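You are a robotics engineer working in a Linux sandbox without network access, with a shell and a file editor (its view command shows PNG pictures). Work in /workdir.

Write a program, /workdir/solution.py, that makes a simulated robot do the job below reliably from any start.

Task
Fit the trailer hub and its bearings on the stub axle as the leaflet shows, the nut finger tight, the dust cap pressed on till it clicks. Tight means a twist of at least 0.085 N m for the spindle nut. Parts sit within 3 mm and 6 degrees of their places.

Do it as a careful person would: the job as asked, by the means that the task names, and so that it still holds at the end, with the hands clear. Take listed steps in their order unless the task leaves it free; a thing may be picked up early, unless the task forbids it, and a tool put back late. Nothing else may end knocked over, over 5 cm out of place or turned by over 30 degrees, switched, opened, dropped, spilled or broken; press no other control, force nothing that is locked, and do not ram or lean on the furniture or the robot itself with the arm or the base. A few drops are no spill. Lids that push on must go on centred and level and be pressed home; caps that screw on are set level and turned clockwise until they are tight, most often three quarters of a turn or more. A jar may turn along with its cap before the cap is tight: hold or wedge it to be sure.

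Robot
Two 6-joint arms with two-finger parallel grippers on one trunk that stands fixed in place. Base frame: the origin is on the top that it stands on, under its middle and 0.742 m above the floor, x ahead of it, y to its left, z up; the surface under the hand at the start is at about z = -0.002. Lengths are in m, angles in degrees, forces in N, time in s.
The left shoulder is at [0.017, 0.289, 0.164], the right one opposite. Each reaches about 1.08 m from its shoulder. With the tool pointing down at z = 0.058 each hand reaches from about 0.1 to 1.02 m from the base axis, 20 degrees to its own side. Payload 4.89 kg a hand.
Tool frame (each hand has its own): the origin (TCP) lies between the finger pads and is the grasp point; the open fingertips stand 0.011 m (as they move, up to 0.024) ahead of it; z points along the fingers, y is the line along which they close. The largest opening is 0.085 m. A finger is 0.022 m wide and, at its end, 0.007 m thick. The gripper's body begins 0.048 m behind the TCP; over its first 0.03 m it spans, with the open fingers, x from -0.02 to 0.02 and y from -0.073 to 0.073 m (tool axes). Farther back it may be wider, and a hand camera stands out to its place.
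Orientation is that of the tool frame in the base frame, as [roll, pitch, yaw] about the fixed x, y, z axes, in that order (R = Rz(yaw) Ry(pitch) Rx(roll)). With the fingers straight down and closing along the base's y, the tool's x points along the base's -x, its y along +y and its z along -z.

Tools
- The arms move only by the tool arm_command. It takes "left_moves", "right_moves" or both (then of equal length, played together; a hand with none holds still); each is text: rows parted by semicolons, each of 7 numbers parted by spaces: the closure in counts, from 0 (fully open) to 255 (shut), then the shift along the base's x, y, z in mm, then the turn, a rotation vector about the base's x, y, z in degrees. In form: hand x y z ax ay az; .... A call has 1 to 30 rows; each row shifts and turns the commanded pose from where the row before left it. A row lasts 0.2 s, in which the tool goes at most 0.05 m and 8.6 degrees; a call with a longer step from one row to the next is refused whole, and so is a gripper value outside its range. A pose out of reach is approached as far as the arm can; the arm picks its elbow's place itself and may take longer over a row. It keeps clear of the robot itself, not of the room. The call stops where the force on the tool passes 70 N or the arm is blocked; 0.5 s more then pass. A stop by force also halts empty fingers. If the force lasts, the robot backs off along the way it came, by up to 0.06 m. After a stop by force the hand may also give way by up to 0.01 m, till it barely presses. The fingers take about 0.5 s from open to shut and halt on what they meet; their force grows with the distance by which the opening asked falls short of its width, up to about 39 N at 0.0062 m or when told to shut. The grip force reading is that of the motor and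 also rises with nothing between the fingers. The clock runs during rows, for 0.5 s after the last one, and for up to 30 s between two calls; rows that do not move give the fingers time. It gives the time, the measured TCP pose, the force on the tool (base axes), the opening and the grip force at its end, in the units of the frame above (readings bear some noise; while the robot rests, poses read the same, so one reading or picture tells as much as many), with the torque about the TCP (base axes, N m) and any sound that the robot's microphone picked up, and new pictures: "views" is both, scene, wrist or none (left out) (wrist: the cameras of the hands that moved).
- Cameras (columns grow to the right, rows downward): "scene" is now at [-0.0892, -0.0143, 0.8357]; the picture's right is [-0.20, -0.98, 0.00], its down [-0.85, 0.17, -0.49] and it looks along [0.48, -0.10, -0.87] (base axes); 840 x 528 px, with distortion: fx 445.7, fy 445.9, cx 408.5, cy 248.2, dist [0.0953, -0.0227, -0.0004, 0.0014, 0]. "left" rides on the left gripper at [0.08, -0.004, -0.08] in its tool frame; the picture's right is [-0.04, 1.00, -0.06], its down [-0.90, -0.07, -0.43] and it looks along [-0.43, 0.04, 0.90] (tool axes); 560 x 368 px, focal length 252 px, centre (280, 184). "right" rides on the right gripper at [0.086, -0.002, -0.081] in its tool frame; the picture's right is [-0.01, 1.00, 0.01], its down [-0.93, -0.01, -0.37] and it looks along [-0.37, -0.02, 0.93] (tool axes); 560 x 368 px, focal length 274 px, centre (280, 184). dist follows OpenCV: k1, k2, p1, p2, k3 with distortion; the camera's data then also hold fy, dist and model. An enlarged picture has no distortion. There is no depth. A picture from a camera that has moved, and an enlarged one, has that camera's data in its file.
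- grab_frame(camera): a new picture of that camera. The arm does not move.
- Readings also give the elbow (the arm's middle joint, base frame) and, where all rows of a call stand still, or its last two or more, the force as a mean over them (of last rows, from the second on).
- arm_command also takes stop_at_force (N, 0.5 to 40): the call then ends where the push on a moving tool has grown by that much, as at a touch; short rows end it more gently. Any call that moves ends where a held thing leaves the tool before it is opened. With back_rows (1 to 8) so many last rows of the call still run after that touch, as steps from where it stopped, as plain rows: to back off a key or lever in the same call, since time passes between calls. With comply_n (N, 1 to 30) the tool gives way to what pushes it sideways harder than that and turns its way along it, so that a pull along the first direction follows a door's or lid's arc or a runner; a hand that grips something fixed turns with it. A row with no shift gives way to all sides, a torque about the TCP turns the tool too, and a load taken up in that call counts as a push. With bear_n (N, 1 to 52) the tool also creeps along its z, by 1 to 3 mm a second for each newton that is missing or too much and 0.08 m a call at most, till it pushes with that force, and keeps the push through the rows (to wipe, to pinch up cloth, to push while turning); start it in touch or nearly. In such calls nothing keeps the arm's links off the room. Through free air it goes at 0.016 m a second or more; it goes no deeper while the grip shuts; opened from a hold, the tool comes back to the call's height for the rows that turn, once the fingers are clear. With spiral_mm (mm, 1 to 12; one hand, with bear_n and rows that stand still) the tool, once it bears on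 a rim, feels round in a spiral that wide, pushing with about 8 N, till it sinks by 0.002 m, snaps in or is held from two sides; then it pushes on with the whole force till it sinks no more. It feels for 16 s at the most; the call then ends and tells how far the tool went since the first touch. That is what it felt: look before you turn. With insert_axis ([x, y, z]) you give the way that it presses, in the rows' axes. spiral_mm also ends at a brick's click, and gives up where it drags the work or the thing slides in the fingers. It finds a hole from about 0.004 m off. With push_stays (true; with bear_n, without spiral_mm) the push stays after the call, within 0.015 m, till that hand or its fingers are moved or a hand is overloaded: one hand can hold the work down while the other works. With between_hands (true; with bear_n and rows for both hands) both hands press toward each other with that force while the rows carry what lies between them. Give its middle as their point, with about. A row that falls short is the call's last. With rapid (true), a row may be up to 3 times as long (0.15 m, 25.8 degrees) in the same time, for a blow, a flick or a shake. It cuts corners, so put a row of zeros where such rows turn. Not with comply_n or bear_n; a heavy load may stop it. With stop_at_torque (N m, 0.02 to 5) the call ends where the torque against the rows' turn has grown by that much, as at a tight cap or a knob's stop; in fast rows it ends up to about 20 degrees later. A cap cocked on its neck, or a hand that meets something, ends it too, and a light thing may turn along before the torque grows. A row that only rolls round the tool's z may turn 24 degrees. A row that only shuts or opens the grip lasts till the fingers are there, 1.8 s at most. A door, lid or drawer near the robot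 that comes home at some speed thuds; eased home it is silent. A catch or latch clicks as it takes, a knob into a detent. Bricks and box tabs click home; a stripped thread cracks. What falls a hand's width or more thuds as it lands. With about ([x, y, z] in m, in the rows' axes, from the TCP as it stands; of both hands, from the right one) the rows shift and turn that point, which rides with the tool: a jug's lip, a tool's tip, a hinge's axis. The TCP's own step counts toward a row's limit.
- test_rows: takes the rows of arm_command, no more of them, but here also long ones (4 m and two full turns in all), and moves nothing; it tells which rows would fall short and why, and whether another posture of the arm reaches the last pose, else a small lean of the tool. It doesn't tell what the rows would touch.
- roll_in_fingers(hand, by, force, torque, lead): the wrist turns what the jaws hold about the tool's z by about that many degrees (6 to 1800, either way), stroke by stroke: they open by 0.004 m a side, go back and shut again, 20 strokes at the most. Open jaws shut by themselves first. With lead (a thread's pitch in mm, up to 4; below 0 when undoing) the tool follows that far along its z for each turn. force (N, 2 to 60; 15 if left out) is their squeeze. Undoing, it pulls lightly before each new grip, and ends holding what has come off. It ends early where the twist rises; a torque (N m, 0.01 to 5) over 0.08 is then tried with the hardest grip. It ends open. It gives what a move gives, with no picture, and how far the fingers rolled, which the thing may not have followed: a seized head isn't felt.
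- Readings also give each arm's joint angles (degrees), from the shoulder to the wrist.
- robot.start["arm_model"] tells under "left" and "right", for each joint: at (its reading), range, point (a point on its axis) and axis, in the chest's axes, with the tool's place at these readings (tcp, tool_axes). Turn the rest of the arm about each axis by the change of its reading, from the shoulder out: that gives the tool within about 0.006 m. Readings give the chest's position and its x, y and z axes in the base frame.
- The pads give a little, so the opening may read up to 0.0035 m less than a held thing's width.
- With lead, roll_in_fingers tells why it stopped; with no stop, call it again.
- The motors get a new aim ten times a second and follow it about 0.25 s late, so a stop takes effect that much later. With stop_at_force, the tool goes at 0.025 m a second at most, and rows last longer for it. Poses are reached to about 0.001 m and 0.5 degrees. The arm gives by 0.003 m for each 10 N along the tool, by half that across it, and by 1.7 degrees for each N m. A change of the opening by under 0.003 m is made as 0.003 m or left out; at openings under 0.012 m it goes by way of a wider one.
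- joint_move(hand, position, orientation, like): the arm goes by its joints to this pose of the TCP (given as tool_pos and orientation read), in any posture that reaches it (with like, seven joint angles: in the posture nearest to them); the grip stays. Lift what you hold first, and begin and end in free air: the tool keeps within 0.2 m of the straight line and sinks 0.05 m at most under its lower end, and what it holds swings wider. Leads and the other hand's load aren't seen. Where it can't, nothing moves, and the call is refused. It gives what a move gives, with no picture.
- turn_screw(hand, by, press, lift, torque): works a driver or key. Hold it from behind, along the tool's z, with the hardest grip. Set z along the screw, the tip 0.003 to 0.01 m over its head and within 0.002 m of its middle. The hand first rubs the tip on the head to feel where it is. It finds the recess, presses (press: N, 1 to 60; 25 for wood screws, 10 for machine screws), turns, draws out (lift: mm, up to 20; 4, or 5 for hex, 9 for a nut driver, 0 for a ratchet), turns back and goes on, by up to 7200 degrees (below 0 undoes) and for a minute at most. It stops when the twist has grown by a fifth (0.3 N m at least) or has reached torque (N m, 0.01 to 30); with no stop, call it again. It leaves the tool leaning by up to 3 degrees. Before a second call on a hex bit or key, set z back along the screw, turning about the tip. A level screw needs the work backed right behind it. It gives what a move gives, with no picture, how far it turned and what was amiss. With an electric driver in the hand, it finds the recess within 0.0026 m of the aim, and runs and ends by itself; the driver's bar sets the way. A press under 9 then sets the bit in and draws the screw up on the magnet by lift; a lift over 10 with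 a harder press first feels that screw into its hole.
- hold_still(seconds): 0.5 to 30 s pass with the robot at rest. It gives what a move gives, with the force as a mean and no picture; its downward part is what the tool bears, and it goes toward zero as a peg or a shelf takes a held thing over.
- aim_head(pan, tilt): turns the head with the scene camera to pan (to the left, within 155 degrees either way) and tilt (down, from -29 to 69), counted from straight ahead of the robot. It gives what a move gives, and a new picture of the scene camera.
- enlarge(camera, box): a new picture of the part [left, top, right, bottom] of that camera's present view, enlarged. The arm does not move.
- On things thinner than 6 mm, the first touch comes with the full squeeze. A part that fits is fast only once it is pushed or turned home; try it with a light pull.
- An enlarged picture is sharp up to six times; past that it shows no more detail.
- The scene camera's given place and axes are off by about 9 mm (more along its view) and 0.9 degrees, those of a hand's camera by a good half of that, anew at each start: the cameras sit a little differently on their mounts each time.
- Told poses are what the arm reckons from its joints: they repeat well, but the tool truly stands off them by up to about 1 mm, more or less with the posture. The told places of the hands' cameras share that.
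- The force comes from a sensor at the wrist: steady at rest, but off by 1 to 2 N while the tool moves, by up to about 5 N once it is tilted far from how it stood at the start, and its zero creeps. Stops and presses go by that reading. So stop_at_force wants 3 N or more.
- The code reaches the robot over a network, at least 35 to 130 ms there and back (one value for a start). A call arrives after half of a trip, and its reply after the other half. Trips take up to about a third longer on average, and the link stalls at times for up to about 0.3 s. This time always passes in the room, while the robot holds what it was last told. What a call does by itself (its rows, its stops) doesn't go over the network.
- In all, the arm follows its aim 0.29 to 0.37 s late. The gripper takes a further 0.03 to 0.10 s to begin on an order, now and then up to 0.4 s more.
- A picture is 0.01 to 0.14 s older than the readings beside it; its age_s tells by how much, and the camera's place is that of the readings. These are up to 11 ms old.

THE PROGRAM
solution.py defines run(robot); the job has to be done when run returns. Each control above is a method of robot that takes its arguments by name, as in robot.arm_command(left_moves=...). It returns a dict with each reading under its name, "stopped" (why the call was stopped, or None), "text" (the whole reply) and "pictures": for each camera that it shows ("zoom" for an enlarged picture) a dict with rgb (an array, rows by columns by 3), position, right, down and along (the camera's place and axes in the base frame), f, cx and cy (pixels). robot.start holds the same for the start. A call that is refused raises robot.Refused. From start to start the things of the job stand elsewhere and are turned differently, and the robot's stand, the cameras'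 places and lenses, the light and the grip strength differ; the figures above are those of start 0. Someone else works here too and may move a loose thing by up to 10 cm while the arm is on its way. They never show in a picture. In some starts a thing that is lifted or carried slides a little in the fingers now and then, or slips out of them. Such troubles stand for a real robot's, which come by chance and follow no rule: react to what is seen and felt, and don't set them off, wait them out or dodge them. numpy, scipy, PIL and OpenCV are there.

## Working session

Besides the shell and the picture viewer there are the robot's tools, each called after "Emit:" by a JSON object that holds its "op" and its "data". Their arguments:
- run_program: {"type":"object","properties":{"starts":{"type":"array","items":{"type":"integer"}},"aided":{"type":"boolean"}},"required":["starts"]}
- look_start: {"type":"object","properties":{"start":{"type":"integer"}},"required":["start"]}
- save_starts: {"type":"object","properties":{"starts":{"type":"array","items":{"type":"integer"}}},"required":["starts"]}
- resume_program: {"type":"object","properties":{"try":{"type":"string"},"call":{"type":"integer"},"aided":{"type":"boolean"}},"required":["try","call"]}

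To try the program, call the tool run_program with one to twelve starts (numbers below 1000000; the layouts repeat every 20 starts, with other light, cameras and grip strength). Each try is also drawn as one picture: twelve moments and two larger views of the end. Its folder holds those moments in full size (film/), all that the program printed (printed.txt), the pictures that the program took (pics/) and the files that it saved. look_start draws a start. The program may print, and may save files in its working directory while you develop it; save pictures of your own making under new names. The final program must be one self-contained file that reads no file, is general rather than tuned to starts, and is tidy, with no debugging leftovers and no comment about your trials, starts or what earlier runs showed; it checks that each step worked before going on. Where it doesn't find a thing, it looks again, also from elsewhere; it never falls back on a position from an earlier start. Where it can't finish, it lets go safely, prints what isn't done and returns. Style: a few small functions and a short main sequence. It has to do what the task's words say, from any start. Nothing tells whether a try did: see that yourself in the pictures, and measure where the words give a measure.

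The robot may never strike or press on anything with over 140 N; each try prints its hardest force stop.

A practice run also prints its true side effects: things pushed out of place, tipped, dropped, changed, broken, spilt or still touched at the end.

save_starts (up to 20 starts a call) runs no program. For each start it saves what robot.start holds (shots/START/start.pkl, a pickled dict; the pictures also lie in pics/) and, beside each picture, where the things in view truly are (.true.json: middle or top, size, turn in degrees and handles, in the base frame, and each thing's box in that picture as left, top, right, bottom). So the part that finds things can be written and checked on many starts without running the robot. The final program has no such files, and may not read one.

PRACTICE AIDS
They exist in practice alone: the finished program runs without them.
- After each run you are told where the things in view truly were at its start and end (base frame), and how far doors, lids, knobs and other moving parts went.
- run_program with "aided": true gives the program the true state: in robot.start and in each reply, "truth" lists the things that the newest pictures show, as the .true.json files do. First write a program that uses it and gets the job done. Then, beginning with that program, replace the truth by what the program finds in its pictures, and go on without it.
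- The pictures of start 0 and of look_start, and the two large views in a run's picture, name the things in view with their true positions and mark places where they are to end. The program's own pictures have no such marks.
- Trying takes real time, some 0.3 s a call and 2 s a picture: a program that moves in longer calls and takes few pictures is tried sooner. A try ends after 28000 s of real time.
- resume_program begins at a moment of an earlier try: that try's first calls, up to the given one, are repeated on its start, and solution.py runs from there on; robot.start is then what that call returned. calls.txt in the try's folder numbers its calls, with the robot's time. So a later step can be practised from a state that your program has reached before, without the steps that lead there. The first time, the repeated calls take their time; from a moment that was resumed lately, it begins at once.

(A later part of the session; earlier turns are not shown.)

```bash
cd /workdir/dev; cat src/f_axle.py src/g_finding.py src/h_job.py
```

```text
# ---------------------------------------------------------------- the axle as a target for the cameras

AXLE_MARKS = np.vstack([AXLE_BOLTS, UP * AXLE_HEIGHT])
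SIGHTINGS = [(0, 0, (0, 0, -0.19)), (90, 0, (0, 0, -0.07)), (30, 25, (-0.02, 0.05, -0.07)),
             (-30, -20, (0.03, -0.05, -0.07)), (-75, 0, (0, 0, -0.07)), (0, 0, (0, 0, -0.06))]
MARK_RADII = np.array([4.5] * 4 + [5.0] * 4 + [6.8]) * MM


def bright_spot(view, rim):
    """Pixel at the middle of the bright face expected inside the points rim; NaN if it is not there."""
    outline = view.project(rim)
    area = cv2.contourArea(outline.astype(np.float32))
    span = int(1.3 * np.sqrt(area))
    grid = np.round(outline.mean(0)) + np.moveaxis(np.mgrid[-span:span + 1, -span:span + 1], 0, -1)
    light = sample(view.smooth, grid)[..., :2].mean(2) ** 2
    core = norm(grid - outline.mean(0)) < 0.3 * np.sqrt(area)
    face, ground = np.percentile(light[core], 70), np.median(light)
    labels, _ = ndimage.label(light > 0.6 * face + 0.4 * ground)
    spot = labels == np.bincount(labels[core], labels[core] > 0).argmax()
    if face < 1.15 * ground or not 0.65 < spot.sum() / area < 1.35 or not view.shows(grid[spot]).all():
        return np.full(2, np.nan)
    return grid[spot].mean(0)


def axle_marks(view, guess):
    """Pixels of the bolt heads and of the tip of the bare axle."""
    guesses = [Pose(view.pose.p + (guess.p - view.pose.p) * far, guess.R @ turn(UP * yaw))
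               for far in np.arange(0.88, 1.13, 0.03) for yaw in (-3, 0, 3)]
    score, pose = best_fit(Shape("axle"), guesses, view, 0.04)
    marks = np.array([bright_spot(view, pose.place(mark + circle(r))) for mark, r in zip(AXLE_MARKS, MARK_RADII)])
    return marks if score > 0.2 and np.isfinite(marks[:, 0]).sum() >= 4 else marks * np.nan


def adjust(views, marks, axle, scale=None, tip_height=np.nan):
    """Solves for the camera's correction and, unless the scale is given, for the axle's pose and size."""

    def unpack(x):
        return correction(x), upright(axle.p + x[6:9] * MM, axle.yaw + x[9]), (scale or 1) + x[10] / 100

    def misfit(x):
        fix, pose, size = unpack(x)
        points = pose.place(AXLE_MARKS * size)
        errors = np.ravel([(view.project(points, view.told @ fix) - seen) * view.pixel_size(axle.p) / (0.2 * MM)
                           for view, seen in zip(views, marks)])
        errors = np.append(errors, (points[-1, 2] - tip_height) / (0.1 * MM))
        return np.concatenate([errors[np.isfinite(errors)], x[:3] / 8, x[3:6] / 0.8, x[6:] / (1e-3 if scale else 1e3)])

    if np.isfinite(marks).any(axis=(1, 2)).mean() < 0.6:
        raise Trouble("the stub axle was not recognised")
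    solution = least_squares(misfit, np.zeros(11))
    solution = least_squares(misfit, solution.x, loss="soft_l1")
    if np.median(abs(solution.fun)) > 2.5:
        raise Trouble("the views of the stub axle do not agree")
    return unpack(solution.x)


def touch_down(arm, width, start, end, step=MM):
    """Lowers the fingertips round the axle from height start toward end. Returns where they touch."""
    arm.jaws(width)
    arm.move(over_axle(arm, start + fingertip(width)))
    arm.feel(over_axle(arm, end + fingertip(width)), step=step)
    arm.follow([arm.aim.shifted(-UP * 1.5 * MM)] * 3)
    return fingertip_height(arm)


def over_axle(arm, height):
    return downward(arm.axle.place(UP * height), arm.heading(arm.axle.p))


def fingertip_height(arm):
    return arm.pose.p[2] - fingertip(arm.width) - arm.axle.p[2]


def calibrate(arm, rough):
    """Looks at the axle from several sides and touches its tip. Returns the kit's scale."""
    arm.axle, views = rough, []
    arm.move(over_axle(arm, PARK_HEIGHT), swing=True)
    for yaw, pitch, offset in SIGHTINGS:
        pose = over_axle(arm, AXLE_HEIGHT) @ Pose(R=turn(UP * yaw) @ turn([0, pitch, 0])) @ Pose(offset)
        if arm.can_follow([pose]):
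            arm.move(pose, swing=True)
            views.append(arm.camera.look(rough.p + UP * 0.02, 0.125))
    marks = [axle_marks(view, rough) for view in views]
    _, arm.axle, scale = adjust(views, marks, rough)
    tip = arm.axle.p[2] + touch_down(arm, 0, AXLE_HEIGHT * scale + 8 * MM, AXLE_HEIGHT * scale - 8 * MM)
    arm.move(arm.aim.shifted(UP * 0.05))
    arm.jaws(OPENING)
    arm.camera.fix, arm.axle, scale = adjust(views, marks, rough, tip_height=tip)
    return scale


# ---------------------------------------------------------------- finding the parts

def white_box(white, size, yaws):
    """Where a rectangle of this size best covers a white area and leaves its surroundings free."""
    cells = np.moveaxis(np.mgrid[-130:131, -130:131], 0, -1) * MAP_CELL
    fits = []
    for yaw in yaws:
        beyond = (abs(cells @ turn(UP * yaw)[:2, :2]) - np.divide(size, 2)).max(2)
        inside, border = beyond < 0, (beyond >= 0) & (beyond < 12 * MM)
        match = cv2.filter2D(white, -1, inside / inside.sum() - border / border.sum(), borderType=cv2.BORDER_REPLICATE)
        fits.append((match.max(), yaw, *MAP_POINTS.reshape(-1, 2)[match.argmax()]))
    _, yaw, x, y = max(fits)
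    return upright([x, y, 0], yaw)


def slab(near, far, half_width, z):
    return np.array([[near, -half_width, z], [far, -half_width, z], [far, half_width, z], [near, half_width, z]])


def map_cells(points):
    cells = np.round((points[..., :2] - MAP_CORNER) / MAP_CELL).astype(np.int32)
    return np.clip(cells, 0, np.array(MAP_POINTS.shape[:2], np.int32) - 1)


def height_at(relief, points):
    cells = map_cells(points)
    return relief[cells[..., 0], cells[..., 1]]


def raised(relief, loops):
    """The height map with everything inside each loop raised to that loop's height."""
    tops = np.full_like(relief, -1)
    for loop in sorted(loops, key=lambda points: points[:, 2].max()):
        cv2.fillConvexPoly(tops, cv2.convexHull(map_cells(loop)[:, ::-1].copy()), float(loop[:, 2].max()))
    return np.maximum(relief, tops)


def round_spots(view):
    """Pixels round which edges run in all directions."""
    size = view.pixel_size(view.on_plane(view.size / 2, 0))
    shrink = max(1, round(0.8 * MM / size))
    blur, maps = 12 * MM / size / shrink, view.response(shrink)[:, BORDER:-BORDER, BORDER:-BORDER]
    density = np.sort([cv2.GaussianBlur(edges, (0, 0), blur) for edges in maps], axis=0)[:4].mean(0)
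    peaks = (density == ndimage.maximum_filter(density, int(2 * blur) + 1)) & (density > 1.3 * np.median(density))
    return (np.argwhere(peaks)[:, ::-1] + 0.5) * shrink - 0.5


def changed_spots(view):
    """Pixels, some 2 cm apart, at which the picture differs from an earlier one of the same place."""
    ratio = cv2.GaussianBlur(np.log((view.smooth + 1) / ((view.earlier or view).smooth + 1)), (0, 0), 2)
    changed = norm(ratio - np.median(ratio, axis=(0, 1))) > 0.08
    pitch = round(0.02 / view.pixel_size(view.on_plane(view.size / 2, 0)))
    return (np.argwhere(shrunk(changed.astype(np.float32), pitch) > 0.3)[:, ::-1] + 0.5) * pitch - 0.5


def distinct_spots(views, spots_of):
    """The spots of all views as (view, pixel), each from the view that has it nearest its middle."""
    spots = [(view, pixel) for view in views for pixel in spots_of(view)]
    kept, places = [], np.empty((0, 3))
    for view, pixel in sorted(spots, key=lambda spot: abs(spot[1] / spot[0].size - 0.5).max()):
        place = view.on_plane(pixel, 0)
        if all(norm(places - place) > 0.012):
            kept.append((view, pixel))
            places = np.vstack([places, place])
    return kept


def attitudes(name, tilts):
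    """Ways for a part to lie: leaning by each of the tilts to each side, and turned where that shows."""
    return [turn(UP * side) @ turn([0, tilt, 0]) @ turn(UP * spin)
            for tilt in tilts if tilt <= MOST_TILT.get(name, 180)
            for side in range(0, 360, 360 if tilt % 180 == 0 else 20 if 45 < tilt < 135 else 45)
            for spin in ((0, 20, 40) if name == "nut" else [0])]


def colours_suit(shape, pose, view):
    """The retainer is brass, as is a toppled bearing's cage, and the washer is about as dark as the bench."""
    if "bearing" in shape.name and pose.tilt > 45:
        return True
    points, middle = view.outline(shape, pose)[0], shape.middle(pose)
    grey = np.percentile(view.rgb[::8, ::8], 35, axis=(0, 1)) + 1
    colours = view.colours(np.vstack([middle + (points - middle) * inward for inward in (0.85, 0.95)])) / grey
    brass = np.percentile(colours @ [0.5, 0.5, -1] / (colours.sum(1) + 0.5), 67) > 0.1
    face = shape.height * (pose.axis @ (view.pose.p - middle) > 0)
    dark = np.median(view.colours(pose.place(circle(0.76 * shape.radius, face))) / grey) < 1.7
    return brass == (shape.name == "retainer") and (dark or shape.name != "washer")


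TILTS = (0, 12, 24, 78, 90, 102, 156, 168, 180)
TRAY_SIZE = (0.166, 0.206)
POST = np.array([-0.04, 0.06, 0])


class Bench:
    """What stands where: the fixed things as a height map, and the parts' poses as last seen.

    missing names the parts that a search has overlooked; letdowns are places where a hand went for one in vain.
    """

    def __init__(self, view, axle, scale):
        self.axle, self.scale, self.z = axle, scale, axle.p[2]
        self.shapes = {name: Shape(name, scale) for name in SECTIONS}
        self.poses, self.missing, self.letdowns = {"axle": axle}, set(), []
        white = ndimage.binary_fill_holes(from_above(view, self.z + 4 * MM).min(2) > 1.5).astype(np.float32)
        tray = white_box(white, TRAY_SIZE, [axle.yaw]).at_height(self.z)
        white[MAP_POINTS[..., 0] < axle.p[0] + 0.1] = 0
        self.leaflet = white_box(white, (0.12, 0.42), range(-20, 21, 2)).at_height(self.z) @ Pose([-0.06, 0, 0])
        loops = [tray.place(slab(-0.083, 0.083, 0.103, 8 * MM)), tray.place(POST + circle(12 * MM, 18 * MM))]
        loops += [self.leaflet.place(slab(z / 2 - 0.005, 0.2, 0.23, z)) for z in np.arange(0.01, 0.31, 0.01)]
        self.ground = raised(np.full(MAP_POINTS.shape[:2], self.z, np.float32), loops)

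    def relief(self, without=()):
        return raised(self.ground, [pose.place(loop) for name, pose in self.poses.items() if name not in without
                                    for loop in self.shapes[name].loops])

    def free_spots(self, radius):
        """Points on the bare bench with nothing within radius of them."""
        size = int(2 * radius / MAP_CELL)
        grown = cv2.dilate(self.relief(), np.ones((size, size), np.uint8))
        spots = np.array([[x, y, self.z] for x in np.arange(0.15, 0.55, 0.04) for y in np.arange(-0.3, 0.34, 0.04)])
        return spots[height_at(grown, spots) < self.z + MM]

    def is_work_area(self, point, radius):
        x, y, _ = self.leaflet.inverse().place(point)
        return norm(point - self.axle.p) < radius and (x < 0 or abs(y) > 0.21 + 0.3 * x)

    def resting(self, shape, R, view, pixel, relief):
        """The pose with attitude R whose middle is seen at pixel and that rests on what lies there."""
        ray = np.linspace(view.on_plane(pixel, self.z + 0.1), view.on_plane(pixel, self.z), 51)
        undersides = ray[:, 2] + shape.lowest(shape.posed(np.zeros(3), R))
        return shape.posed(ray[np.argmax(undersides <= height_at(relief, ray))], R)

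    def recognise(self, name, view, pixel, reach, relief, tilts=TILTS, **options):
        """The best fit of a part, lying any way up, near pixel: (score, pose)."""
        shape = self.shapes[name]
        guesses = [self.resting(shape, R, view, pixel, relief) for R in attitudes(name, tilts)]
        return best_fit(shape, guesses, view, reach, **options)

    def confirm(self, shape, view):
        """The pose of a part in a close view; None if it fits poorly, or much worse than another of its size."""
        rough = self.poses[shape.name]
        pixel, support = view.project(shape.middle(rough)), np.full_like(self.ground, max(shape.lowest(rough), self.z))
        fits = {other.name: self.recognise(other.name, view, pixel, 0.015, support)
                for other in self.shapes.values() if abs(other.radius - shape.radius) < 6 * MM}
        score, pose = fits[shape.name]
        return pose if score > max(FAINT, 0.75 * max(fits.values(), key=first)[0]) else None

    def sightings(self, name, spots, tilts, relief):
        """Fits (score, pose) of a part at the few places that promise most."""
        shape, lies = self.shapes[name], attitudes(name, tilts[::2])
        hits, places = [], [self.axle.p]
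        for view, pixel in spots:
            guesses = (self.resting(shape, R, view, pixel, relief) for R in lies)
            reach = 0.012 + shape.radius / 3
            hits.append((*max((slide(shape, guess, view, reach, 1.5 * MM) for guess in guesses), key=first), view))
        for _, rough, view in sorted(hits, key=first, reverse=True):
            middle = shape.middle(rough)
            if len(places) <= 12 + len(tilts) and norm((middle - places)[:, :2]).min() > 4 * MM:
                places.append(middle)
                score, pose = self.recognise(name, view, view.project(middle), 0.008, relief, tilts,
                                             keep=len(tilts) - 1, rise=0.3)
                if score > SEEN and colours_suit(shape, pose, view):
                    yield score, pose

    def survey(self, names, views):
        """The best (score, pose) of each named part. The first one is sought hardest where something has changed."""
        relief, finds = self.relief(without=names), []
        for spots_of, radius, bonus in ((round_spots, 0.5, 0), (changed_spots, 0.6, 0.1)):
            spots = [(view, pixel) for view, pixel in distinct_spots(views, spots_of)
                     if self.is_work_area(view.on_plane(pixel, 0.02), radius)]
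            for name in names:
                tilts = TILTS if name in self.missing or bonus and name == names[0] else TILTS[:3]
                for score, pose in self.sightings(name, spots, tilts, relief):
                    letdowns = sum(norm(pose.p - place) < 0.022 for place in self.letdowns if name == names[0])
                    finds.append(((score + bonus) * 0.65 ** letdowns, name, pose))
        found, taken = {}, [self.axle.p]
        for score, name, pose in sorted(finds, key=first, reverse=True):
            middle = self.shapes[name].middle(pose)
            if name not in found and norm((middle - taken)[:, :2]).min() > 0.022:
                found[name] = score, pose
                taken.append(middle)
        return found


# ---------------------------------------------------------------- choosing grips

# In the leaflet's order, in mm at nominal size. grip: width across the fingers; tips: how far above its
# underside the fingertips go; entered: height of its underside once it is well on; seat: that height
# when it is home; top and span: height of the face that the fingertips then press on, and their opening.
Step = namedtuple("Step", "grip tips entered seat top span")
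STEPS = {
    "large bearing": Step(46, 2.5, 70, 45, 61.3, 31),
< truncated lines 284-393 >
...Rows that twist the tool to and fro about a point of its own frame, and rock it once round."""
    turns = [(1.5 * cos, 1.5 * sin, twist * sin) for cos, sin, _ in circle(1, count=12)]
    return [tool @ Pose(pivot, turn(angles)) @ Pose(-pivot) for angles in turns] + [tool] * 3


def slide_on(arm, shape):
    """Lowers the part over the axle, twisting it to and fro where it catches. Returns whether it is well on."""
    step = step_of(shape)
    arm.move(carrying_pose(arm, shape, AXLE_HEIGHT * shape.scale + 5 * MM))
    for _ in range(3):
        depth = (arm.aim @ arm.held).p[2] - arm.axle.p[2] - step.seat
        arm.feel(arm.aim.shifted(-UP * (depth + 2 * MM)), force=5)
        if (arm.pose @ arm.held).p[2] - arm.axle.p[2] < step.entered:
            return True
        arm.follow(wriggle(Pose(arm.pose.p - UP * 2.5 * MM, arm.aim.R), arm.held.p, 14))
    return False


def thread_on(arm, shape, relief):
    """Carries the held part to the axle, slides it on and lets go."""
    for _ in range(3):
        above = carrying_pose(arm, shape, AXLE_HEIGHT * shape.scale + 0.018)
        arm.travel(above, relief, arm.held.place(shape.points[::5]))
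        check_hold(arm, shape)
        if slide_on(arm, shape):
            return let_go(arm)
    raise Trouble("it does not slide onto the axle")


def let_go(arm):
    arm.held = None
    if arm.closure == 255:
        arm.jaws(arm.width + FINGER_GAP)
    back = backed(arm.aim, np.clip(0.21 - arm.aim.p[2], 0, 0.04))
    lifted = back.at_height(max(back.p[2], 0.19))
    way = [back, lifted] if arm.can_follow([back, lifted]) else []
    arm.move(*way, downward(lifted.p, (lifted @ OVER).yaw), step=0.015)


def touch_top(arm, shape):
    """Lowers the fingertips onto the part on the axle. Returns how far it stands above its seat."""
    step = step_of(shape)
    start = AXLE_HEIGHT * shape.scale + shape.height + 3 * MM
    return touch_down(arm, step.span, start, step.top - 5 * MM, step=2.5 * MM) - step.top


def press_home(arm, shape, most_force):
    """Presses on the part with the fingertips, harder and harder, until it is felt to stay at its height."""
    step, clicks = step_of(shape), shape.name == "cap"
    proud, felt_home = touch_top(arm, shape), 0
    while felt_home < 3 and arm.force[2] < most_force and proud > -3 * MM:
        deeper = arm.aim.shifted(arm.force * [0.05 * MM, 0.05 * MM, 0] - UP * 2.5 * MM)
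        stuck = arm.force[2] > 15 and not felt_home
        arm.follow(wriggle(deeper, UP * fingertip(step.span), 0 if clicks else 8) if stuck else [deeper] * 3)
        proud = fingertip_height(arm) - step.top
        felt_home += arm.clicked if clicks else proud < 0.8 * MM
    arm.move(arm.aim.at_height(0.21), step=0.015)
    if abs(proud) > 1.5 * MM:
        raise Trouble(f"it is {proud / MM:.1f} mm off its seat")


def resists_twist(arm):
    """Grips the nut and turns the hand a little. Returns whether the nut holds against more than finger torque."""
    slack, width, tight = arm.torque[2], arm.width, False
    arm.jaws(0)
    for _ in range(8):
        arm.follow([arm.aim @ Pose(R=turn(UP * 1.5))] * 3)
        tight = arm.torque[2] - slack > 2 * NUT_TORQUE
        if tight:
            break
    arm.jaws(width)
    return tight


def run_nut_down(arm, shape):
    """Turns the nut clockwise between the fingers until it is tight."""
    step = step_of(shape)
    for _ in range(6):
        proud = touch_top(arm, shape)
        if proud < -3 * MM:
            raise Trouble("it is not on the axle")
        arm.move(arm.aim.shifted(UP * 5 * MM))
        arm.jaws(step.grip + 0.015)
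        arm.move(over_axle(arm, step.top + proud - 9 * MM + fingertip(step.grip)), step=0.005)
        reply = arm.note(arm.robot.roll_in_fingers(hand=arm.side, by=1080, force=15, torque=NUT_TORQUE, lead=NUT_PITCH))
        arm.aim, arm.closure = arm.pose, round(255 * (1 - arm.width / OPENING))
        tight = reply["stopped"] and resists_twist(arm)
        arm.move(arm.aim.shifted(UP * 0.035))
        if tight:
            return
    raise Trouble("it does not come tight")


def seen_on_seat(arm, shape):
    """The pose of the part as the hand's camera sees it on its seat; None if it is not seen there."""
    seat = arm.axle.shifted(UP * step_of(shape).seat)
    arm.move(over_axle(arm, 0.19))
    arm.jaws(OPENING)
    view = arm.look(shape.middle(seat), shape.radius + 0.016)
    guesses = [Pose(seat.p + UP * proud * MM, R) for proud in (0, 4, 8, 12, 16) for R in attitudes(shape.name, [0])]
    score, pose = best_fit(shape, guesses, view, 2 * MM)
    return pose if score > SEEN and norm((pose.p - seat.p)[:2]) < 3 * MM and pose.tilt < 6 else None


def line_up_hub(arm, shape):
    """Turns the seated hub until its studs are seen over the corners of the plate."""
    for _ in range(3):
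        pose = seen_on_seat(arm, shape)
        if not pose:
            break
        askew = wrap(arm.axle.yaw - pose.yaw, 90)
        if abs(askew) < 2:
            return
        grip = min(grips(shape, pose), key=lambda tool: norm(turn_of(tool.R @ arm.aim.R.T)))
        arm.jaws(step_of(shape).grip + FINGER_GAP)
        arm.move(backed(grip, 0.08))
        arm.feel(grip, step=3 * MM)
        arm.jaws(0)
        arm.follow(arm.path(arm.aim, arm.aim @ Pose(R=turn(-UP * askew))))
        let_go(arm)
    print("The hub's studs were not seen to line up with the plate")


def make_fast(arm, shape):
    """Brings a part that has been slid on all the way home, and checks that it is."""
    if shape.name == "nut":
        run_nut_down(arm, shape)
    press_home(arm, shape, 56 if shape.name in PUSH_FITS else 20)
    if shape.name == "large bearing" and not seen_on_seat(arm, shape):
        raise Trouble("it is not seen on its seat")
    if shape.name == "small bearing":
        line_up_hub(arm, Shape("hub", shape.scale))
    if shape.name == "cap" and not arm.clicked:
        raise Trouble("it did not click")


def is_on_axle(arm, shape, relief):
    """Whether a part that the hand had over the axle has stayed on it."""
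    arm.travel(over_axle(arm, 0.24), relief, lowest=0.24)
    if shape.name == "large bearing":
        return bool(seen_on_seat(arm, shape))
    proud = touch_top(arm, shape)
    arm.move(arm.aim.at_height(0.21), step=0.015)
    return proud > -1.2 * MM


# ---------------------------------------------------------------- the job

HEAD_AIMS = [(5, 64), (-25, 55), (30, 55)]
ATTEMPTS = 10


class Fitter:
    """The robot at the bench."""

    def __init__(self, robot):
        self.robot = robot
        self.arms = [Arm(robot, side, robot.start) for side in ("left", "right")]
        self.arm = self.arms[1]
        self.head = self.bench = None
        self.earlier_views, self.failed_grips = [], []

    def park(self, but=None):
        for arm in self.arms:
            if arm is not but:
                arm.park()

    def calibrate(self, axle):
        """Corrects all three cameras against the axle and maps the bench."""
        for arm in self.arms:
            scale = calibrate(arm, axle)
            arm.park()
            axle = arm.axle
        view = self.head.look(axle.p + UP * 0.05, 0.13)
        self.head.fix = adjust([view], [axle_marks(view, axle)], axle, scale)[0]
        self.bench = Bench(self.head.look(), axle, scale)

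    def marks_missed(self, plate):
        return np.isnan(axle_marks(self.head.look(plate.p + UP * 0.05, 0.13), plate)).sum()

    def find_axle(self):
        for pan, tilt in HEAD_AIMS:
            self.park()
            self.robot.aim_head(pan=pan, tilt=tilt)
            self.head = Camera(self.robot, "scene")
            for plate in sorted(blue_plates(self.head.look()), key=self.marks_missed)[:1]:
                try:
                    return self.calibrate(plate)
                except Trouble as trouble:
                    print(f"Looking again: {trouble}")
        raise Trouble("the stub axle was not found")

    def head_views(self):
        self.park()
        return [self.head.look(np.array([x, y, 0]), 0.17) for x in (0.05, 0.3, 0.56) for y in (-0.28, 0.07, 0.42)]

    def outlooks(self):
        """Sets of enlarged pictures that cover the bench: from the head, then from each raised hand."""
        views = self.head_views()
        for view, earlier in zip(views, self.earlier_views):
            view.earlier = earlier
        self.earlier_views = self.earlier_views or views
        yield views
        for yaw in (0, 120):
            for arm in self.arms:
                spot = arm.base + [0.33, 0.3 * arm.inward, 0]
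                below = upright(spot, arm.heading(spot) + yaw * arm.inward)
                arm.jaws(OPENING)
                arm.move(below.at_height(0.45) @ OVER, swing=True)
                views = [arm.look(below.place([x, y, 0]), 0.13) for x in (-0.08, 0.1, 0.32) for y in (-0.3, 0, 0.3)]
                arm.park()
                yield views

    def search(self, name):
        """Surveys the bench for this part and those that follow it, from place to place until it is sure."""
        names, scores = list(STEPS)[list(STEPS).index(name):], dict.fromkeys(STEPS, 0)
        for views in self.outlooks():
            for other, (score, pose) in self.bench.survey(names, views).items():
                if score > scores[other]:
                    scores[other], self.bench.poses[other] = score, pose
            if scores[name] > SURE:
                return
            self.bench.missing.add(name)
        if not scores[name]:
            raise Trouble("it was not found")

    def choose_grip(self, shape, arms):
        """The arm and the grip within its reach that leave the hand most room."""
        pose = self.bench.poses[shape.name]
        choices = [(cost + 20 * max(abs(norm(pose.p - arm.base) - 0.55) - 0.2, 0) + 2 * (arm is not self.arm)
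                    + sum(8 * (tool.R[:, 1] @ failed.R[:, 1]) ** 8 for failed in self.failed_grips), arm, tool)
                   for cost, tool in grip_choices(shape, pose) for arm in arms]
        for arm, grip in by_room(choices, self.bench.relief(without=[shape.name]), step_of(shape).grip + FINGER_GAP):
            self.park(but=arm)
            if arm.can_follow([backed(grip).at_height(arm.aim.p[2]), backed(grip), grip]):
                return arm, grip
        raise Trouble("it is out of reach")

    def inspect(self, shape):
        """Brings the better placed hand over the part and takes a close look at it."""
        bench, middle = self.bench, shape.middle(self.bench.poses[shape.name])
        self.arm, grip = self.choose_grip(shape, self.arms)
        self.arm.jaws(step_of(shape).grip + FINGER_GAP)
        self.arm.travel(downward(middle + UP * 0.078, (grip @ OVER).yaw), bench.relief(), lowest=0.25)
        view = self.arm.look(middle, shape.radius + 0.016)
        pose = bench.confirm(shape, view)
        if not pose:
            raise Trouble("it is not where it was seen")
        bench.poses[shape.name] = pose

    def pick(self, shape):
        """Finds the part and grips it."""
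        if shape.name not in self.bench.poses:
            self.search(shape.name)
        self.bench.letdowns.append(self.bench.poses[shape.name].p)
        self.inspect(shape)
        arm, grip = self.choose_grip(shape, [self.arm])
        self.failed_grips.append(grip)
        arm.travel(backed(grip), self.bench.relief())
        arm.feel(backed(grip, -10 * MM if shape.name == "washer" else 0), step=2.1 * MM)
        if (grip.p - arm.pose.p) @ grip.axis > np.clip(0.35 * shape.height, 3 * MM, 8 * MM):
            raise Trouble("the fingers met something beside it")
        arm.jaws(0)
        if abs(arm.width - step_of(shape).grip) > 5 * MM:
            raise Trouble("the fingers did not close on it")
        arm.held = arm.pose.inverse() @ self.bench.poses.pop(shape.name)
        self.bench.letdowns, self.failed_grips = [], []

    def set_down(self, shape):
        """Puts the held part on a free spot, rolling it toward upright if it is not."""
        arm, bench, relief = self.arm, self.bench, self.bench.relief()
        pitch, choices = putting_down(shape, arm.held)[0], []
        arm.move(backed(arm.aim), step=0.015)
        for spot in bench.free_spots(shape.radius + 0.04):
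            for yaw in (0, -40, 40):
                tool = pitched(downward(spot, arm.heading(spot) + yaw), pitch)
                tool = tool.shifted(UP * (bench.z + 0.02 - shape.lowest(tool @ arm.held)))
                choices.append((5 * norm(spot - bench.axle.p), arm, tool))
        for _, tool in by_room(choices, relief, arm.width + FINGER_GAP)[:60]:
            if arm.can_follow([tool.at_height(0.2), tool.shifted(-UP * 0.02)]):
                arm.travel(tool, relief, arm.held.place(shape.points[::5]))
                arm.feel(tool.shifted(-UP * 0.03))
                bench.poses[shape.name] = arm.pose @ arm.held
                return let_go(arm)
        raise Trouble("there is no free spot to put it on")

    def fetch(self, shape):
        """Gets the part into a hand, the right way up."""
        for _ in range(6):
            self.pick(shape)
            if (self.arm.held @ OVER).tilt < 10:
                return
            self.set_down(shape)
        raise Trouble("it does not stay upright")

    def free_hand(self, shape):
        """After a mishap: puts down what the hand still holds and lifts it clear."""
        self.bench.poses.pop(shape.name, None)
        if self.arm.held and self.arm.width > step_of(shape).grip - 5 * MM:
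            self.set_down(shape)
        else:
            let_go(self.arm)

    def fit(self, name):
        """Gets one part home, going on from wherever a mishap leaves it."""
        shape = self.bench.shapes[name]
        for arm in self.arms:
            arm.clicked = False
        got_there = False
        for attempt in range(ATTEMPTS):
            try:
                if attempt:
                    got_there |= norm((self.arm.pose.p - self.arm.axle.p)[:2]) < 0.03
                    self.free_hand(shape)
                if not (got_there and is_on_axle(self.arm, shape, self.bench.relief())):
                    self.fetch(shape)
                    thread_on(self.arm, shape, self.bench.relief())
                make_fast(self.arm, shape)
                self.bench.poses[name] = self.bench.axle.shifted(UP * step_of(shape).seat)
                return
            except (Trouble, self.robot.Refused) as trouble:
                print(f"The {name}: {trouble}")
        self.free_hand(shape)
        raise Trouble(f"the {name} could not be fitted")


def run(robot):
    fitter, to_do = Fitter(robot), list(STEPS)
    try:
        fitter.find_axle()
        for name in STEPS:
            fitter.fit(name)
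            to_do.remove(name)
            if name == "hub":
                fitter.earlier_views = fitter.head_views()
        fitter.park()
    except (Trouble, robot.Refused) as trouble:
        print(f"Stopped, because {trouble}. Not fitted: {', '.join(to_do)}.")
```

```bash
cd /workdir/dev; sed -n 1,125p src/h_job.py
```

```text
# ---------------------------------------------------------------- choosing grips

# In the leaflet's order, in mm at nominal size. grip: width across the fingers; tips: how far above its
# underside the fingertips go; entered: height of its underside once it is well on; seat: that height
# when it is home; top and span: height of the face that the fingertips then press on, and their opening.
Step = namedtuple("Step", "grip tips entered seat top span")
STEPS = {
    "large bearing": Step(46, 2.5, 70, 45, 61.3, 31),
    "hub": Step(56, 25, 56, 46.8, 102.8, 38),
    "small bearing": Step(40.5, 3, 108, 92, 108, 23),
    "washer": Step(37, 1, 124, 108, 112, 23),
    "nut": Step(27, 2.5, 126, 112.5, 125.5, 22),
    "retainer": Step(36, 2, 120, 116.3, 127.2, 26),
    "cap": Step(52, 12, 104, 95, 141.2, 0),
}
PUSH_FITS = ("large bearing", "hub", "small bearing", "cap")
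NUT_TORQUE = 0.12
NUT_PITCH = 1.5
FINGER_LENGTH = 71 * MM
FINGER_GAP = 11 * MM
HOVER = 0.06


def step_of(shape):
    """The figures for a part at its real size. The palm meets the axle's tip, which limits how low the fingers press."""
    step = Step(*np.multiply(STEPS[shape.name], MM * shape.scale))
    return step._replace(top=max(step.top, AXLE_HEIGHT * shape.scale - FINGER_LENGTH))


def backed(pose, distance=HOVER):
    return pose.shifted(-pose.axis * distance)


def pitched(pose, angle):
    """The tool pose turned about the line along which the fingers close; a positive angle lifts the camera."""
    return pose @ Pose(R=turn([0, angle, 0]))


def grips(shape, pose):
    """The tool poses in which the fingers close across a part that lies the right way up."""
    step = step_of(shape)
    yaws = {"nut": range(30, 360, 60), "hub": range(0, 360, 90)}.get(shape.name, range(0, 360, 15))
    return [pose @ downward(UP * (step.tips + fingertip(step.grip)), yaw) for yaw in yaws]


def slanting_grips(shape, pose):
    """Grips across a part that lies any way up, from all other directions that are near the vertical."""
    width = step_of(shape).grip
    fingers, floor = finger_points(width) + finger_points(width + FINGER_GAP), shape.lowest(pose) + 1.5 * MM
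    tools = [pitched(pose @ downward(UP * shape.height / 2, yaw), pitch) @ Pose(UP * (15 * MM - fingertip(width)))
             for yaw in range(0, 360, 15) for pitch in range(20, 350, 10)]
    return [backed(tool, min(tool.place(fingers)[:, 2].min() - floor, 0) / tool.axis[2])
            for tool in tools if (tool @ OVER).tilt < 33 and shape.name != "hub"]


def putting_down(shape, held):
    """The hand's pitch that leaves its load upright, else on its side, else upside down; and the cost of that."""
    slant = np.degrees(np.arctan2(held.axis[0], -held.axis[2]))
    on_side = 90 - np.degrees(np.arctan(np.median(shape.flanks[:, 2])))
    lies = ((0, 0, 60, 35), (12, on_side, 75, 20), (12, -on_side, 75, 5), (24, 180, 60, 180))
    for cost, tilt, most_pitch, slack in lies:
        wanted = wrap(slant - tilt)
        pitch = np.clip(wanted, -30, most_pitch)
        if abs(wanted - pitch) <= slack:
            return pitch, cost + abs(wanted - pitch) / 10


def grip_choices(shape, pose):
    """(cost, tool pose) pairs. After a slanting grip the part has to be put down and taken again.

    A taper slips from fingertips that stop far short of its widest ring, so that costs as well.
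    """
    choices = [(0, tool) for tool in grips(shape, pose) if pose.tilt < 45]
    widest = UP * shape.points[norm(shape.points[:, :2]).argmax()]
    for tool in slanting_grips(shape, pose):
        held = tool.inverse() @ pose
        short = max(held.place(widest)[2] - fingertip(step_of(shape).grip), 0)
        choices.append((17 + putting_down(shape, held)[1] + short / MM + 10 * abs(tool.R[2, 1]), tool))
    return choices


def by_room(choices, relief, width):
    """Sorts (cost, arm, tool pose) choices, adding a cost for how closely the height map crowds the hand."""
    margins = [cv2.dilate(relief, cv2.getStructuringElement(cv2.MORPH_ELLIPSE, (k, k))) for k in (1, 3, 5, 9, 13)]
    margins, hand = np.dstack(margins), hand_points(width)

    def total(choice):
        cost, arm, tool = choice
        points = np.vstack([backed(tool, distance).place(hand) for distance in (0, HOVER / 2, HOVER)])
        crowding = np.clip((height_at(margins, points) - points[:, 2:]).max(0) / MM - 1, 0, 5) @ [8, 2, 1, 1, 1]
        return cost + crowding + abs(wrap((tool @ OVER).yaw - arm.heading(tool.p))) / 60

    return [choice[1:] for choice in sorted(choices, key=total)]


# ---------------------------------------------------------------- work on the axle

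def carrying_pose(arm, shape, height):
    """The tool pose that holds the part upright over the axle with its underside at height."""
    yaw = (over_axle(arm, height) @ arm.held).yaw
    if shape.name == "hub":
        yaw += wrap(arm.axle.yaw - yaw, 90)
    return upright(arm.axle.place(UP * height), yaw) @ arm.held.inverse()


def check_hold(arm, shape):
    """Sees how the part sits in the fingers now, since it may have slid."""
    middle = shape.middle(arm.held)
    view = arm.look(arm.pose.place(middle), shape.radius + 0.012)
    guesses = [arm.pose @ shape.posed(middle + UP * sunk * MM, turn([0, swung, 0]) @ arm.held.R)
               for sunk in (0, 5, 10) for swung in (0, -8, 8, -16, 16)]
    score, pose = best_fit(shape, guesses, view, 0.008)
    if score > FAINT:
        arm.held = arm.pose.inverse() @ pose


def wriggle(tool, pivot, twist):
    """Rows that twist the tool to and fro about a point of its own frame, and rock it once round."""
    turns = [(1.5 * cos, 1.5 * sin, twist * sin) for cos, sin, _ in circle(1, count=12)]
    return [tool @ Pose(pivot, turn(angles)) @ Pose(-pivot) for angles in turns] + [tool] * 3


def slide_on(arm, shape):
    """Lowers the part over the axle, twisting it to and fro where it catches. Returns whether it is well on."""
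    step = step_of(shape)
```

```bash
cd /workdir/dev; cat spy.py monkey.py st.py show.py; ls ../runs | tail -12; ls ../runs/031_start34 | head
```

```text
# development wrapper: logs calls, compares with truth when there is one
import traceback, resource, builtins
_run=run; SPY=None; BRIEF=[]
def print(*a):
    t=' '.join(map(str,a)); SPY.say('PRINT',t); builtins.print(t.replace('; the commanded pose is now the measured one','').replace('stopped in row','row')[:400])
def f1(v): return '['+' '.join('%.1f'%x for x in v)+']'
def terr(n,P,sh):
    t=SPY.truth.get(n)
    if not t: return 't%.0f'%P.tilt
    return f1((sh.middle(P)-t['centre'])/MM)+' t%.1f/%d'%(P.tilt,t['tilt'])+(' y%.1f'%wrap(P.yaw-t['yaw']-30*(n=='nut'),60 if n=='nut' else 90) if n in('nut','hub') else '')
def hook(owner,name,after=None,tag=True):
    g=globals(); f=g[name] if owner is None else getattr(owner,name)
    def w(*a,**k):
        old=SPY.tag
        if tag: SPY.tag=name+':'+','.join(x if isinstance(x,str) else x.name for x in a if isinstance(x,(str,Shape))); SPY.say('>',SPY.tag)
        t=time.process_time()
        try: r=f(*a,**k)
        except Trouble as e:
            if not getattr(e,'said',0):
                e.said=1; n=SPY.tag.split(':')[-1]; T=SPY.truth.get(n); SPY.say('TROUBLE',SPY.tag,e,T and (T['centre'],T['tilt']))
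            raise
        finally: SPY.tag=old
        if after: SPY.say('<',name,'cpu%.1f'%(time.process_time()-t),after(r,*a))
        return r
    if owner is None: g[name]=w
    else: setattr(owner,name,w)
STATE={}
_best=best_fit
def best_fit(sh,*a,**k):
    r=_best(sh,*a,**k)
    if not SPY.tag.startswith('survey'): SPY.say('fit',f'{SPY.tag} {sh.name} {r[0]:.2f} '+terr(sh.name,r[1],sh))
    return r
def _cal(r,arm,*a):
    STATE[arm.side]=(arm.camera.fix.p,arm.camera.fix.R,arm.axle.p,arm.axle.R,r)
    return f'{arm.side} {f1(arm.axle.p/MM)} yaw {arm.axle.yaw:.1f} s {r:.4f} true '+str([(round(t['size'][0]/0.124,3),t['foot_top_z'][0]) for n,t in SPY.truth.items() if n=='hub'])
def _gb(r,F,*a):
    STATE['scene']=(F.head.fix.p,F.head.fix.R,F.bench.axle.p,F.bench.axle.R,F.bench.scale); pickle.dump(STATE,open('cal.pkl','wb')); return f1(F.bench.leaflet.p/MM)
hook(None,'calibrate',_cal,False); hook(Fitter,'calibrate',_gb)
hook(None,'touch_top',lambda r,arm,sh,*a:'%s %.1f'%(sh.name,r/MM),False)
hook(Bench,'survey',lambda r,B,*a:' | '.join(n[:3]+' %.2f '%sc+terr(n,P,B.shapes[n]) for n,(sc,P) in r.items()))
def _held(h): return 'held '+f1(h.p/MM)+f1(lean_of(-h.axis)[:2])
for n in [n for n,v in vars(Fitter).items() if callable(v) and n not in('__init__','calibrate','park','fetch','outlooks','choose_grip','pick','marks_missed')]: hook(Fitter,n)
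hook(Fitter,'pick',lambda r,F,*a:_held(F.arm.held)+' w%.1f'%(F.arm.width/MM/F.bench.scale))
hook(None,'check_hold',lambda r,arm,*a:_held(arm.held))
for n in 'slide_on thread_on press_home run_nut_down seen_on_seat line_up_hub is_on_axle resists_twist'.split(): hook(None,n,(lambda r,*a:str(bool(r))) if n in('slide_on','is_on_axle','resists_twist') else None)
def verdict():
    T=SPY.truth
    if 'scene' not in STATE or 'hub' not in T: return
    s=STATE['scene'][4]; ax=Pose(*STATE['scene'][2:4])
    out=[]
    for n,st in STEPS.items():
        if n not in T: continue
        d=(np.array(T[n]['centre'])-ax.p)/MM; d[2]-=st.seat*s+Shape(n,s).height/2/MM
        out.append('%s %.0f/%.0f/%d'%(n[:3],norm(d[:2]),d[2],T[n]['tilt']))
    SPY.say('END',' '.join(out),'yaw %.1f'%wrap(T['hub']['yaw']-ax.yaw,90))
def run(robot):
    global SPY
    SPY=Spy(robot); t=time.time()
    try: _run(SPY); SPY.tag='end'; SPY.grab_frame(camera='scene'); verdict()
    except Exception: print(traceback.format_exc()[-390:]); SPY.say(traceback.format_exc())
    SPY.say('real %.0f s, %d MB'%(time.time()-t,resource.getrusage(0).ru_maxrss/1024)); save()
# practice only: drops every part once on its way to the axle
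DROPPED=set(); RNG=[]
_thread=thread_on
def thread_on(arm,shape,relief):
    if not RNG: RNG.append(np.random.default_rng(int(abs(sum(SPY.start['pictures']['scene']['position']))*1e6)+SEED))
    rng=RNG[0]; hub=tru(SPY.start).get('hub',{}).get('centre',[0,0])
    if shape.name not in DROPPED and list(hub[:2])!=[0.248,0.255]:
        DROPPED.add(shape.name)
        f=rng.uniform(0.1,0.5); p=arm.aim.p*(1-f)+arm.axle.p*f
        d=(p-arm.axle.p)*[1,1,0]; p=arm.axle.p+unit(d)*max(norm(d),0.13 if shape.name=='hub' else 0.1)
        goal=pitched(downward([*p[:2],rng.uniform(0.09,0.15)],arm.heading(p)),0 if shape.name=='hub' else rng.uniform(0,70))
        pts=goal.place(np.vstack([hand_points(OPENING),arm.held.place(shape.points[::5])]))
        goal=goal.shifted(UP*max(0,(height_at(cv2.dilate(relief,np.ones((13,13),np.uint8)),pts)-pts[:,2]).max()+0.005))
        if arm.can_follow([arm.aim.at_height(goal.p[2]),goal]):
            arm.travel(goal,relief,arm.held.place(shape.points[::5]))
            arm.held=None; arm.jaws(OPENING); arm.move(arm.aim.at_height(0.25)); arm.move(downward(arm.aim.p,arm.heading(p))); SPY.grab_frame(camera='scene')
            T=SPY.truth.get(shape.name); SPY.say('DROP',shape.name,T['centre'],T['tilt'],'r%.0f'%(norm((T['centre']-arm.axle.p)[:2])/MM))
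            e=Trouble('x'); e.said=1; raise e
    return _thread(arm,shape,relief)
def print(*a):
    t=' '.join(map(str,a))
    if not t.endswith(': x'): SPY.say('PRINT',t)
    if not t.startswith('The '): builtins.print(t[:400])
SEED=1
import sys,glob,re
# python3 st.py RUN [starts] : short story of drops and troubles
run='%03d'%int(sys.argv[1])
AB={'it is not where it was seen':'notthere','the fingers met something beside it':'met','the fingers did not close on it':'noclose','the arm does not reach there':'REACH','it was not found':'notfound','the hand has met something':'HANDMET','it is out of reach':'outofreach'}
for d in sorted(glob.glob(f'/workdir/runs/{run}_*'),key=lambda d:int(d.split('start')[1])):
    s=d.split('start')[1]
    if sys.argv[2:] and s not in sys.argv[2:]: continue
    out=''; n=''; last=''
    for l in open(d+'/trace.txt'):
        if l[0].isdigit(): n=l.split()[0]; continue
        l=l[2:].strip().replace('; the commanded pose is now the measured one','').replace(' bearing','')
        if l.startswith('DROP'): out+=f'\n  @{n} '+l[5:]+':'
        elif l.startswith('> set_down'): out+=f' put@{n}'
        elif l.startswith('TROUBLE'):
            m=re.match(r'TROUBLE (\w+):\S* (.*?) (None|\(\[.*\))$',l); t=m[3]
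            out+=f' {m[1]}@{n} '+AB.get(m[2],re.sub(r'stopped in row \d+ \(\w+ hand\): ','',m[2])[:60])+(t if t!=last else '')+';'; last=t
        elif l.startswith('END') or 'Error' in l: out+='\n  '+l[:200]
    print(s+':'+out)
# show.py RUN start:call,call start:call  -> overlays the best fit near the truth
from load import *
ims=[]
for a in sys.argv[2:]:
    s,cs=a.split(':'); d=glob.glob('/workdir/runs/%03d_start%s'%(int(sys.argv[1]),s))[0]; L=log(d); C=cal(d)
    for l in L:
        if str(l['n']) in cs.split(',') or l['tag'].replace(':','-') in cs.split(','):
            n=l['tag'].split(':')[1]; fix,ax,sc=C[l['camera']]; v=view(l,fix); t=l['truth'].get(n); items=[]; score=0
            if t:
                sh=Shape(n,sc); score,P=best_fit(sh,[sh.posed(np.array(t['centre']),A) for A in attitudes(n,TILTS)],v,0.004); items=[(sh,P)]
            ims.append(draw(v,items,f'{s} @{l["n"]} {l["tag"]} {score:.2f}'))
mont(ims[:9],'a.png',3,480)
030_start36
030_start37
030_start39
030_start40
031_start32
031_start33
031_start34
031_start35
031_start36
031_start37
031_start39
031_start40
cal.pkl
calls.txt
film
film.png
log.pkl
pics
printed.txt
solution.py
trace.txt
```

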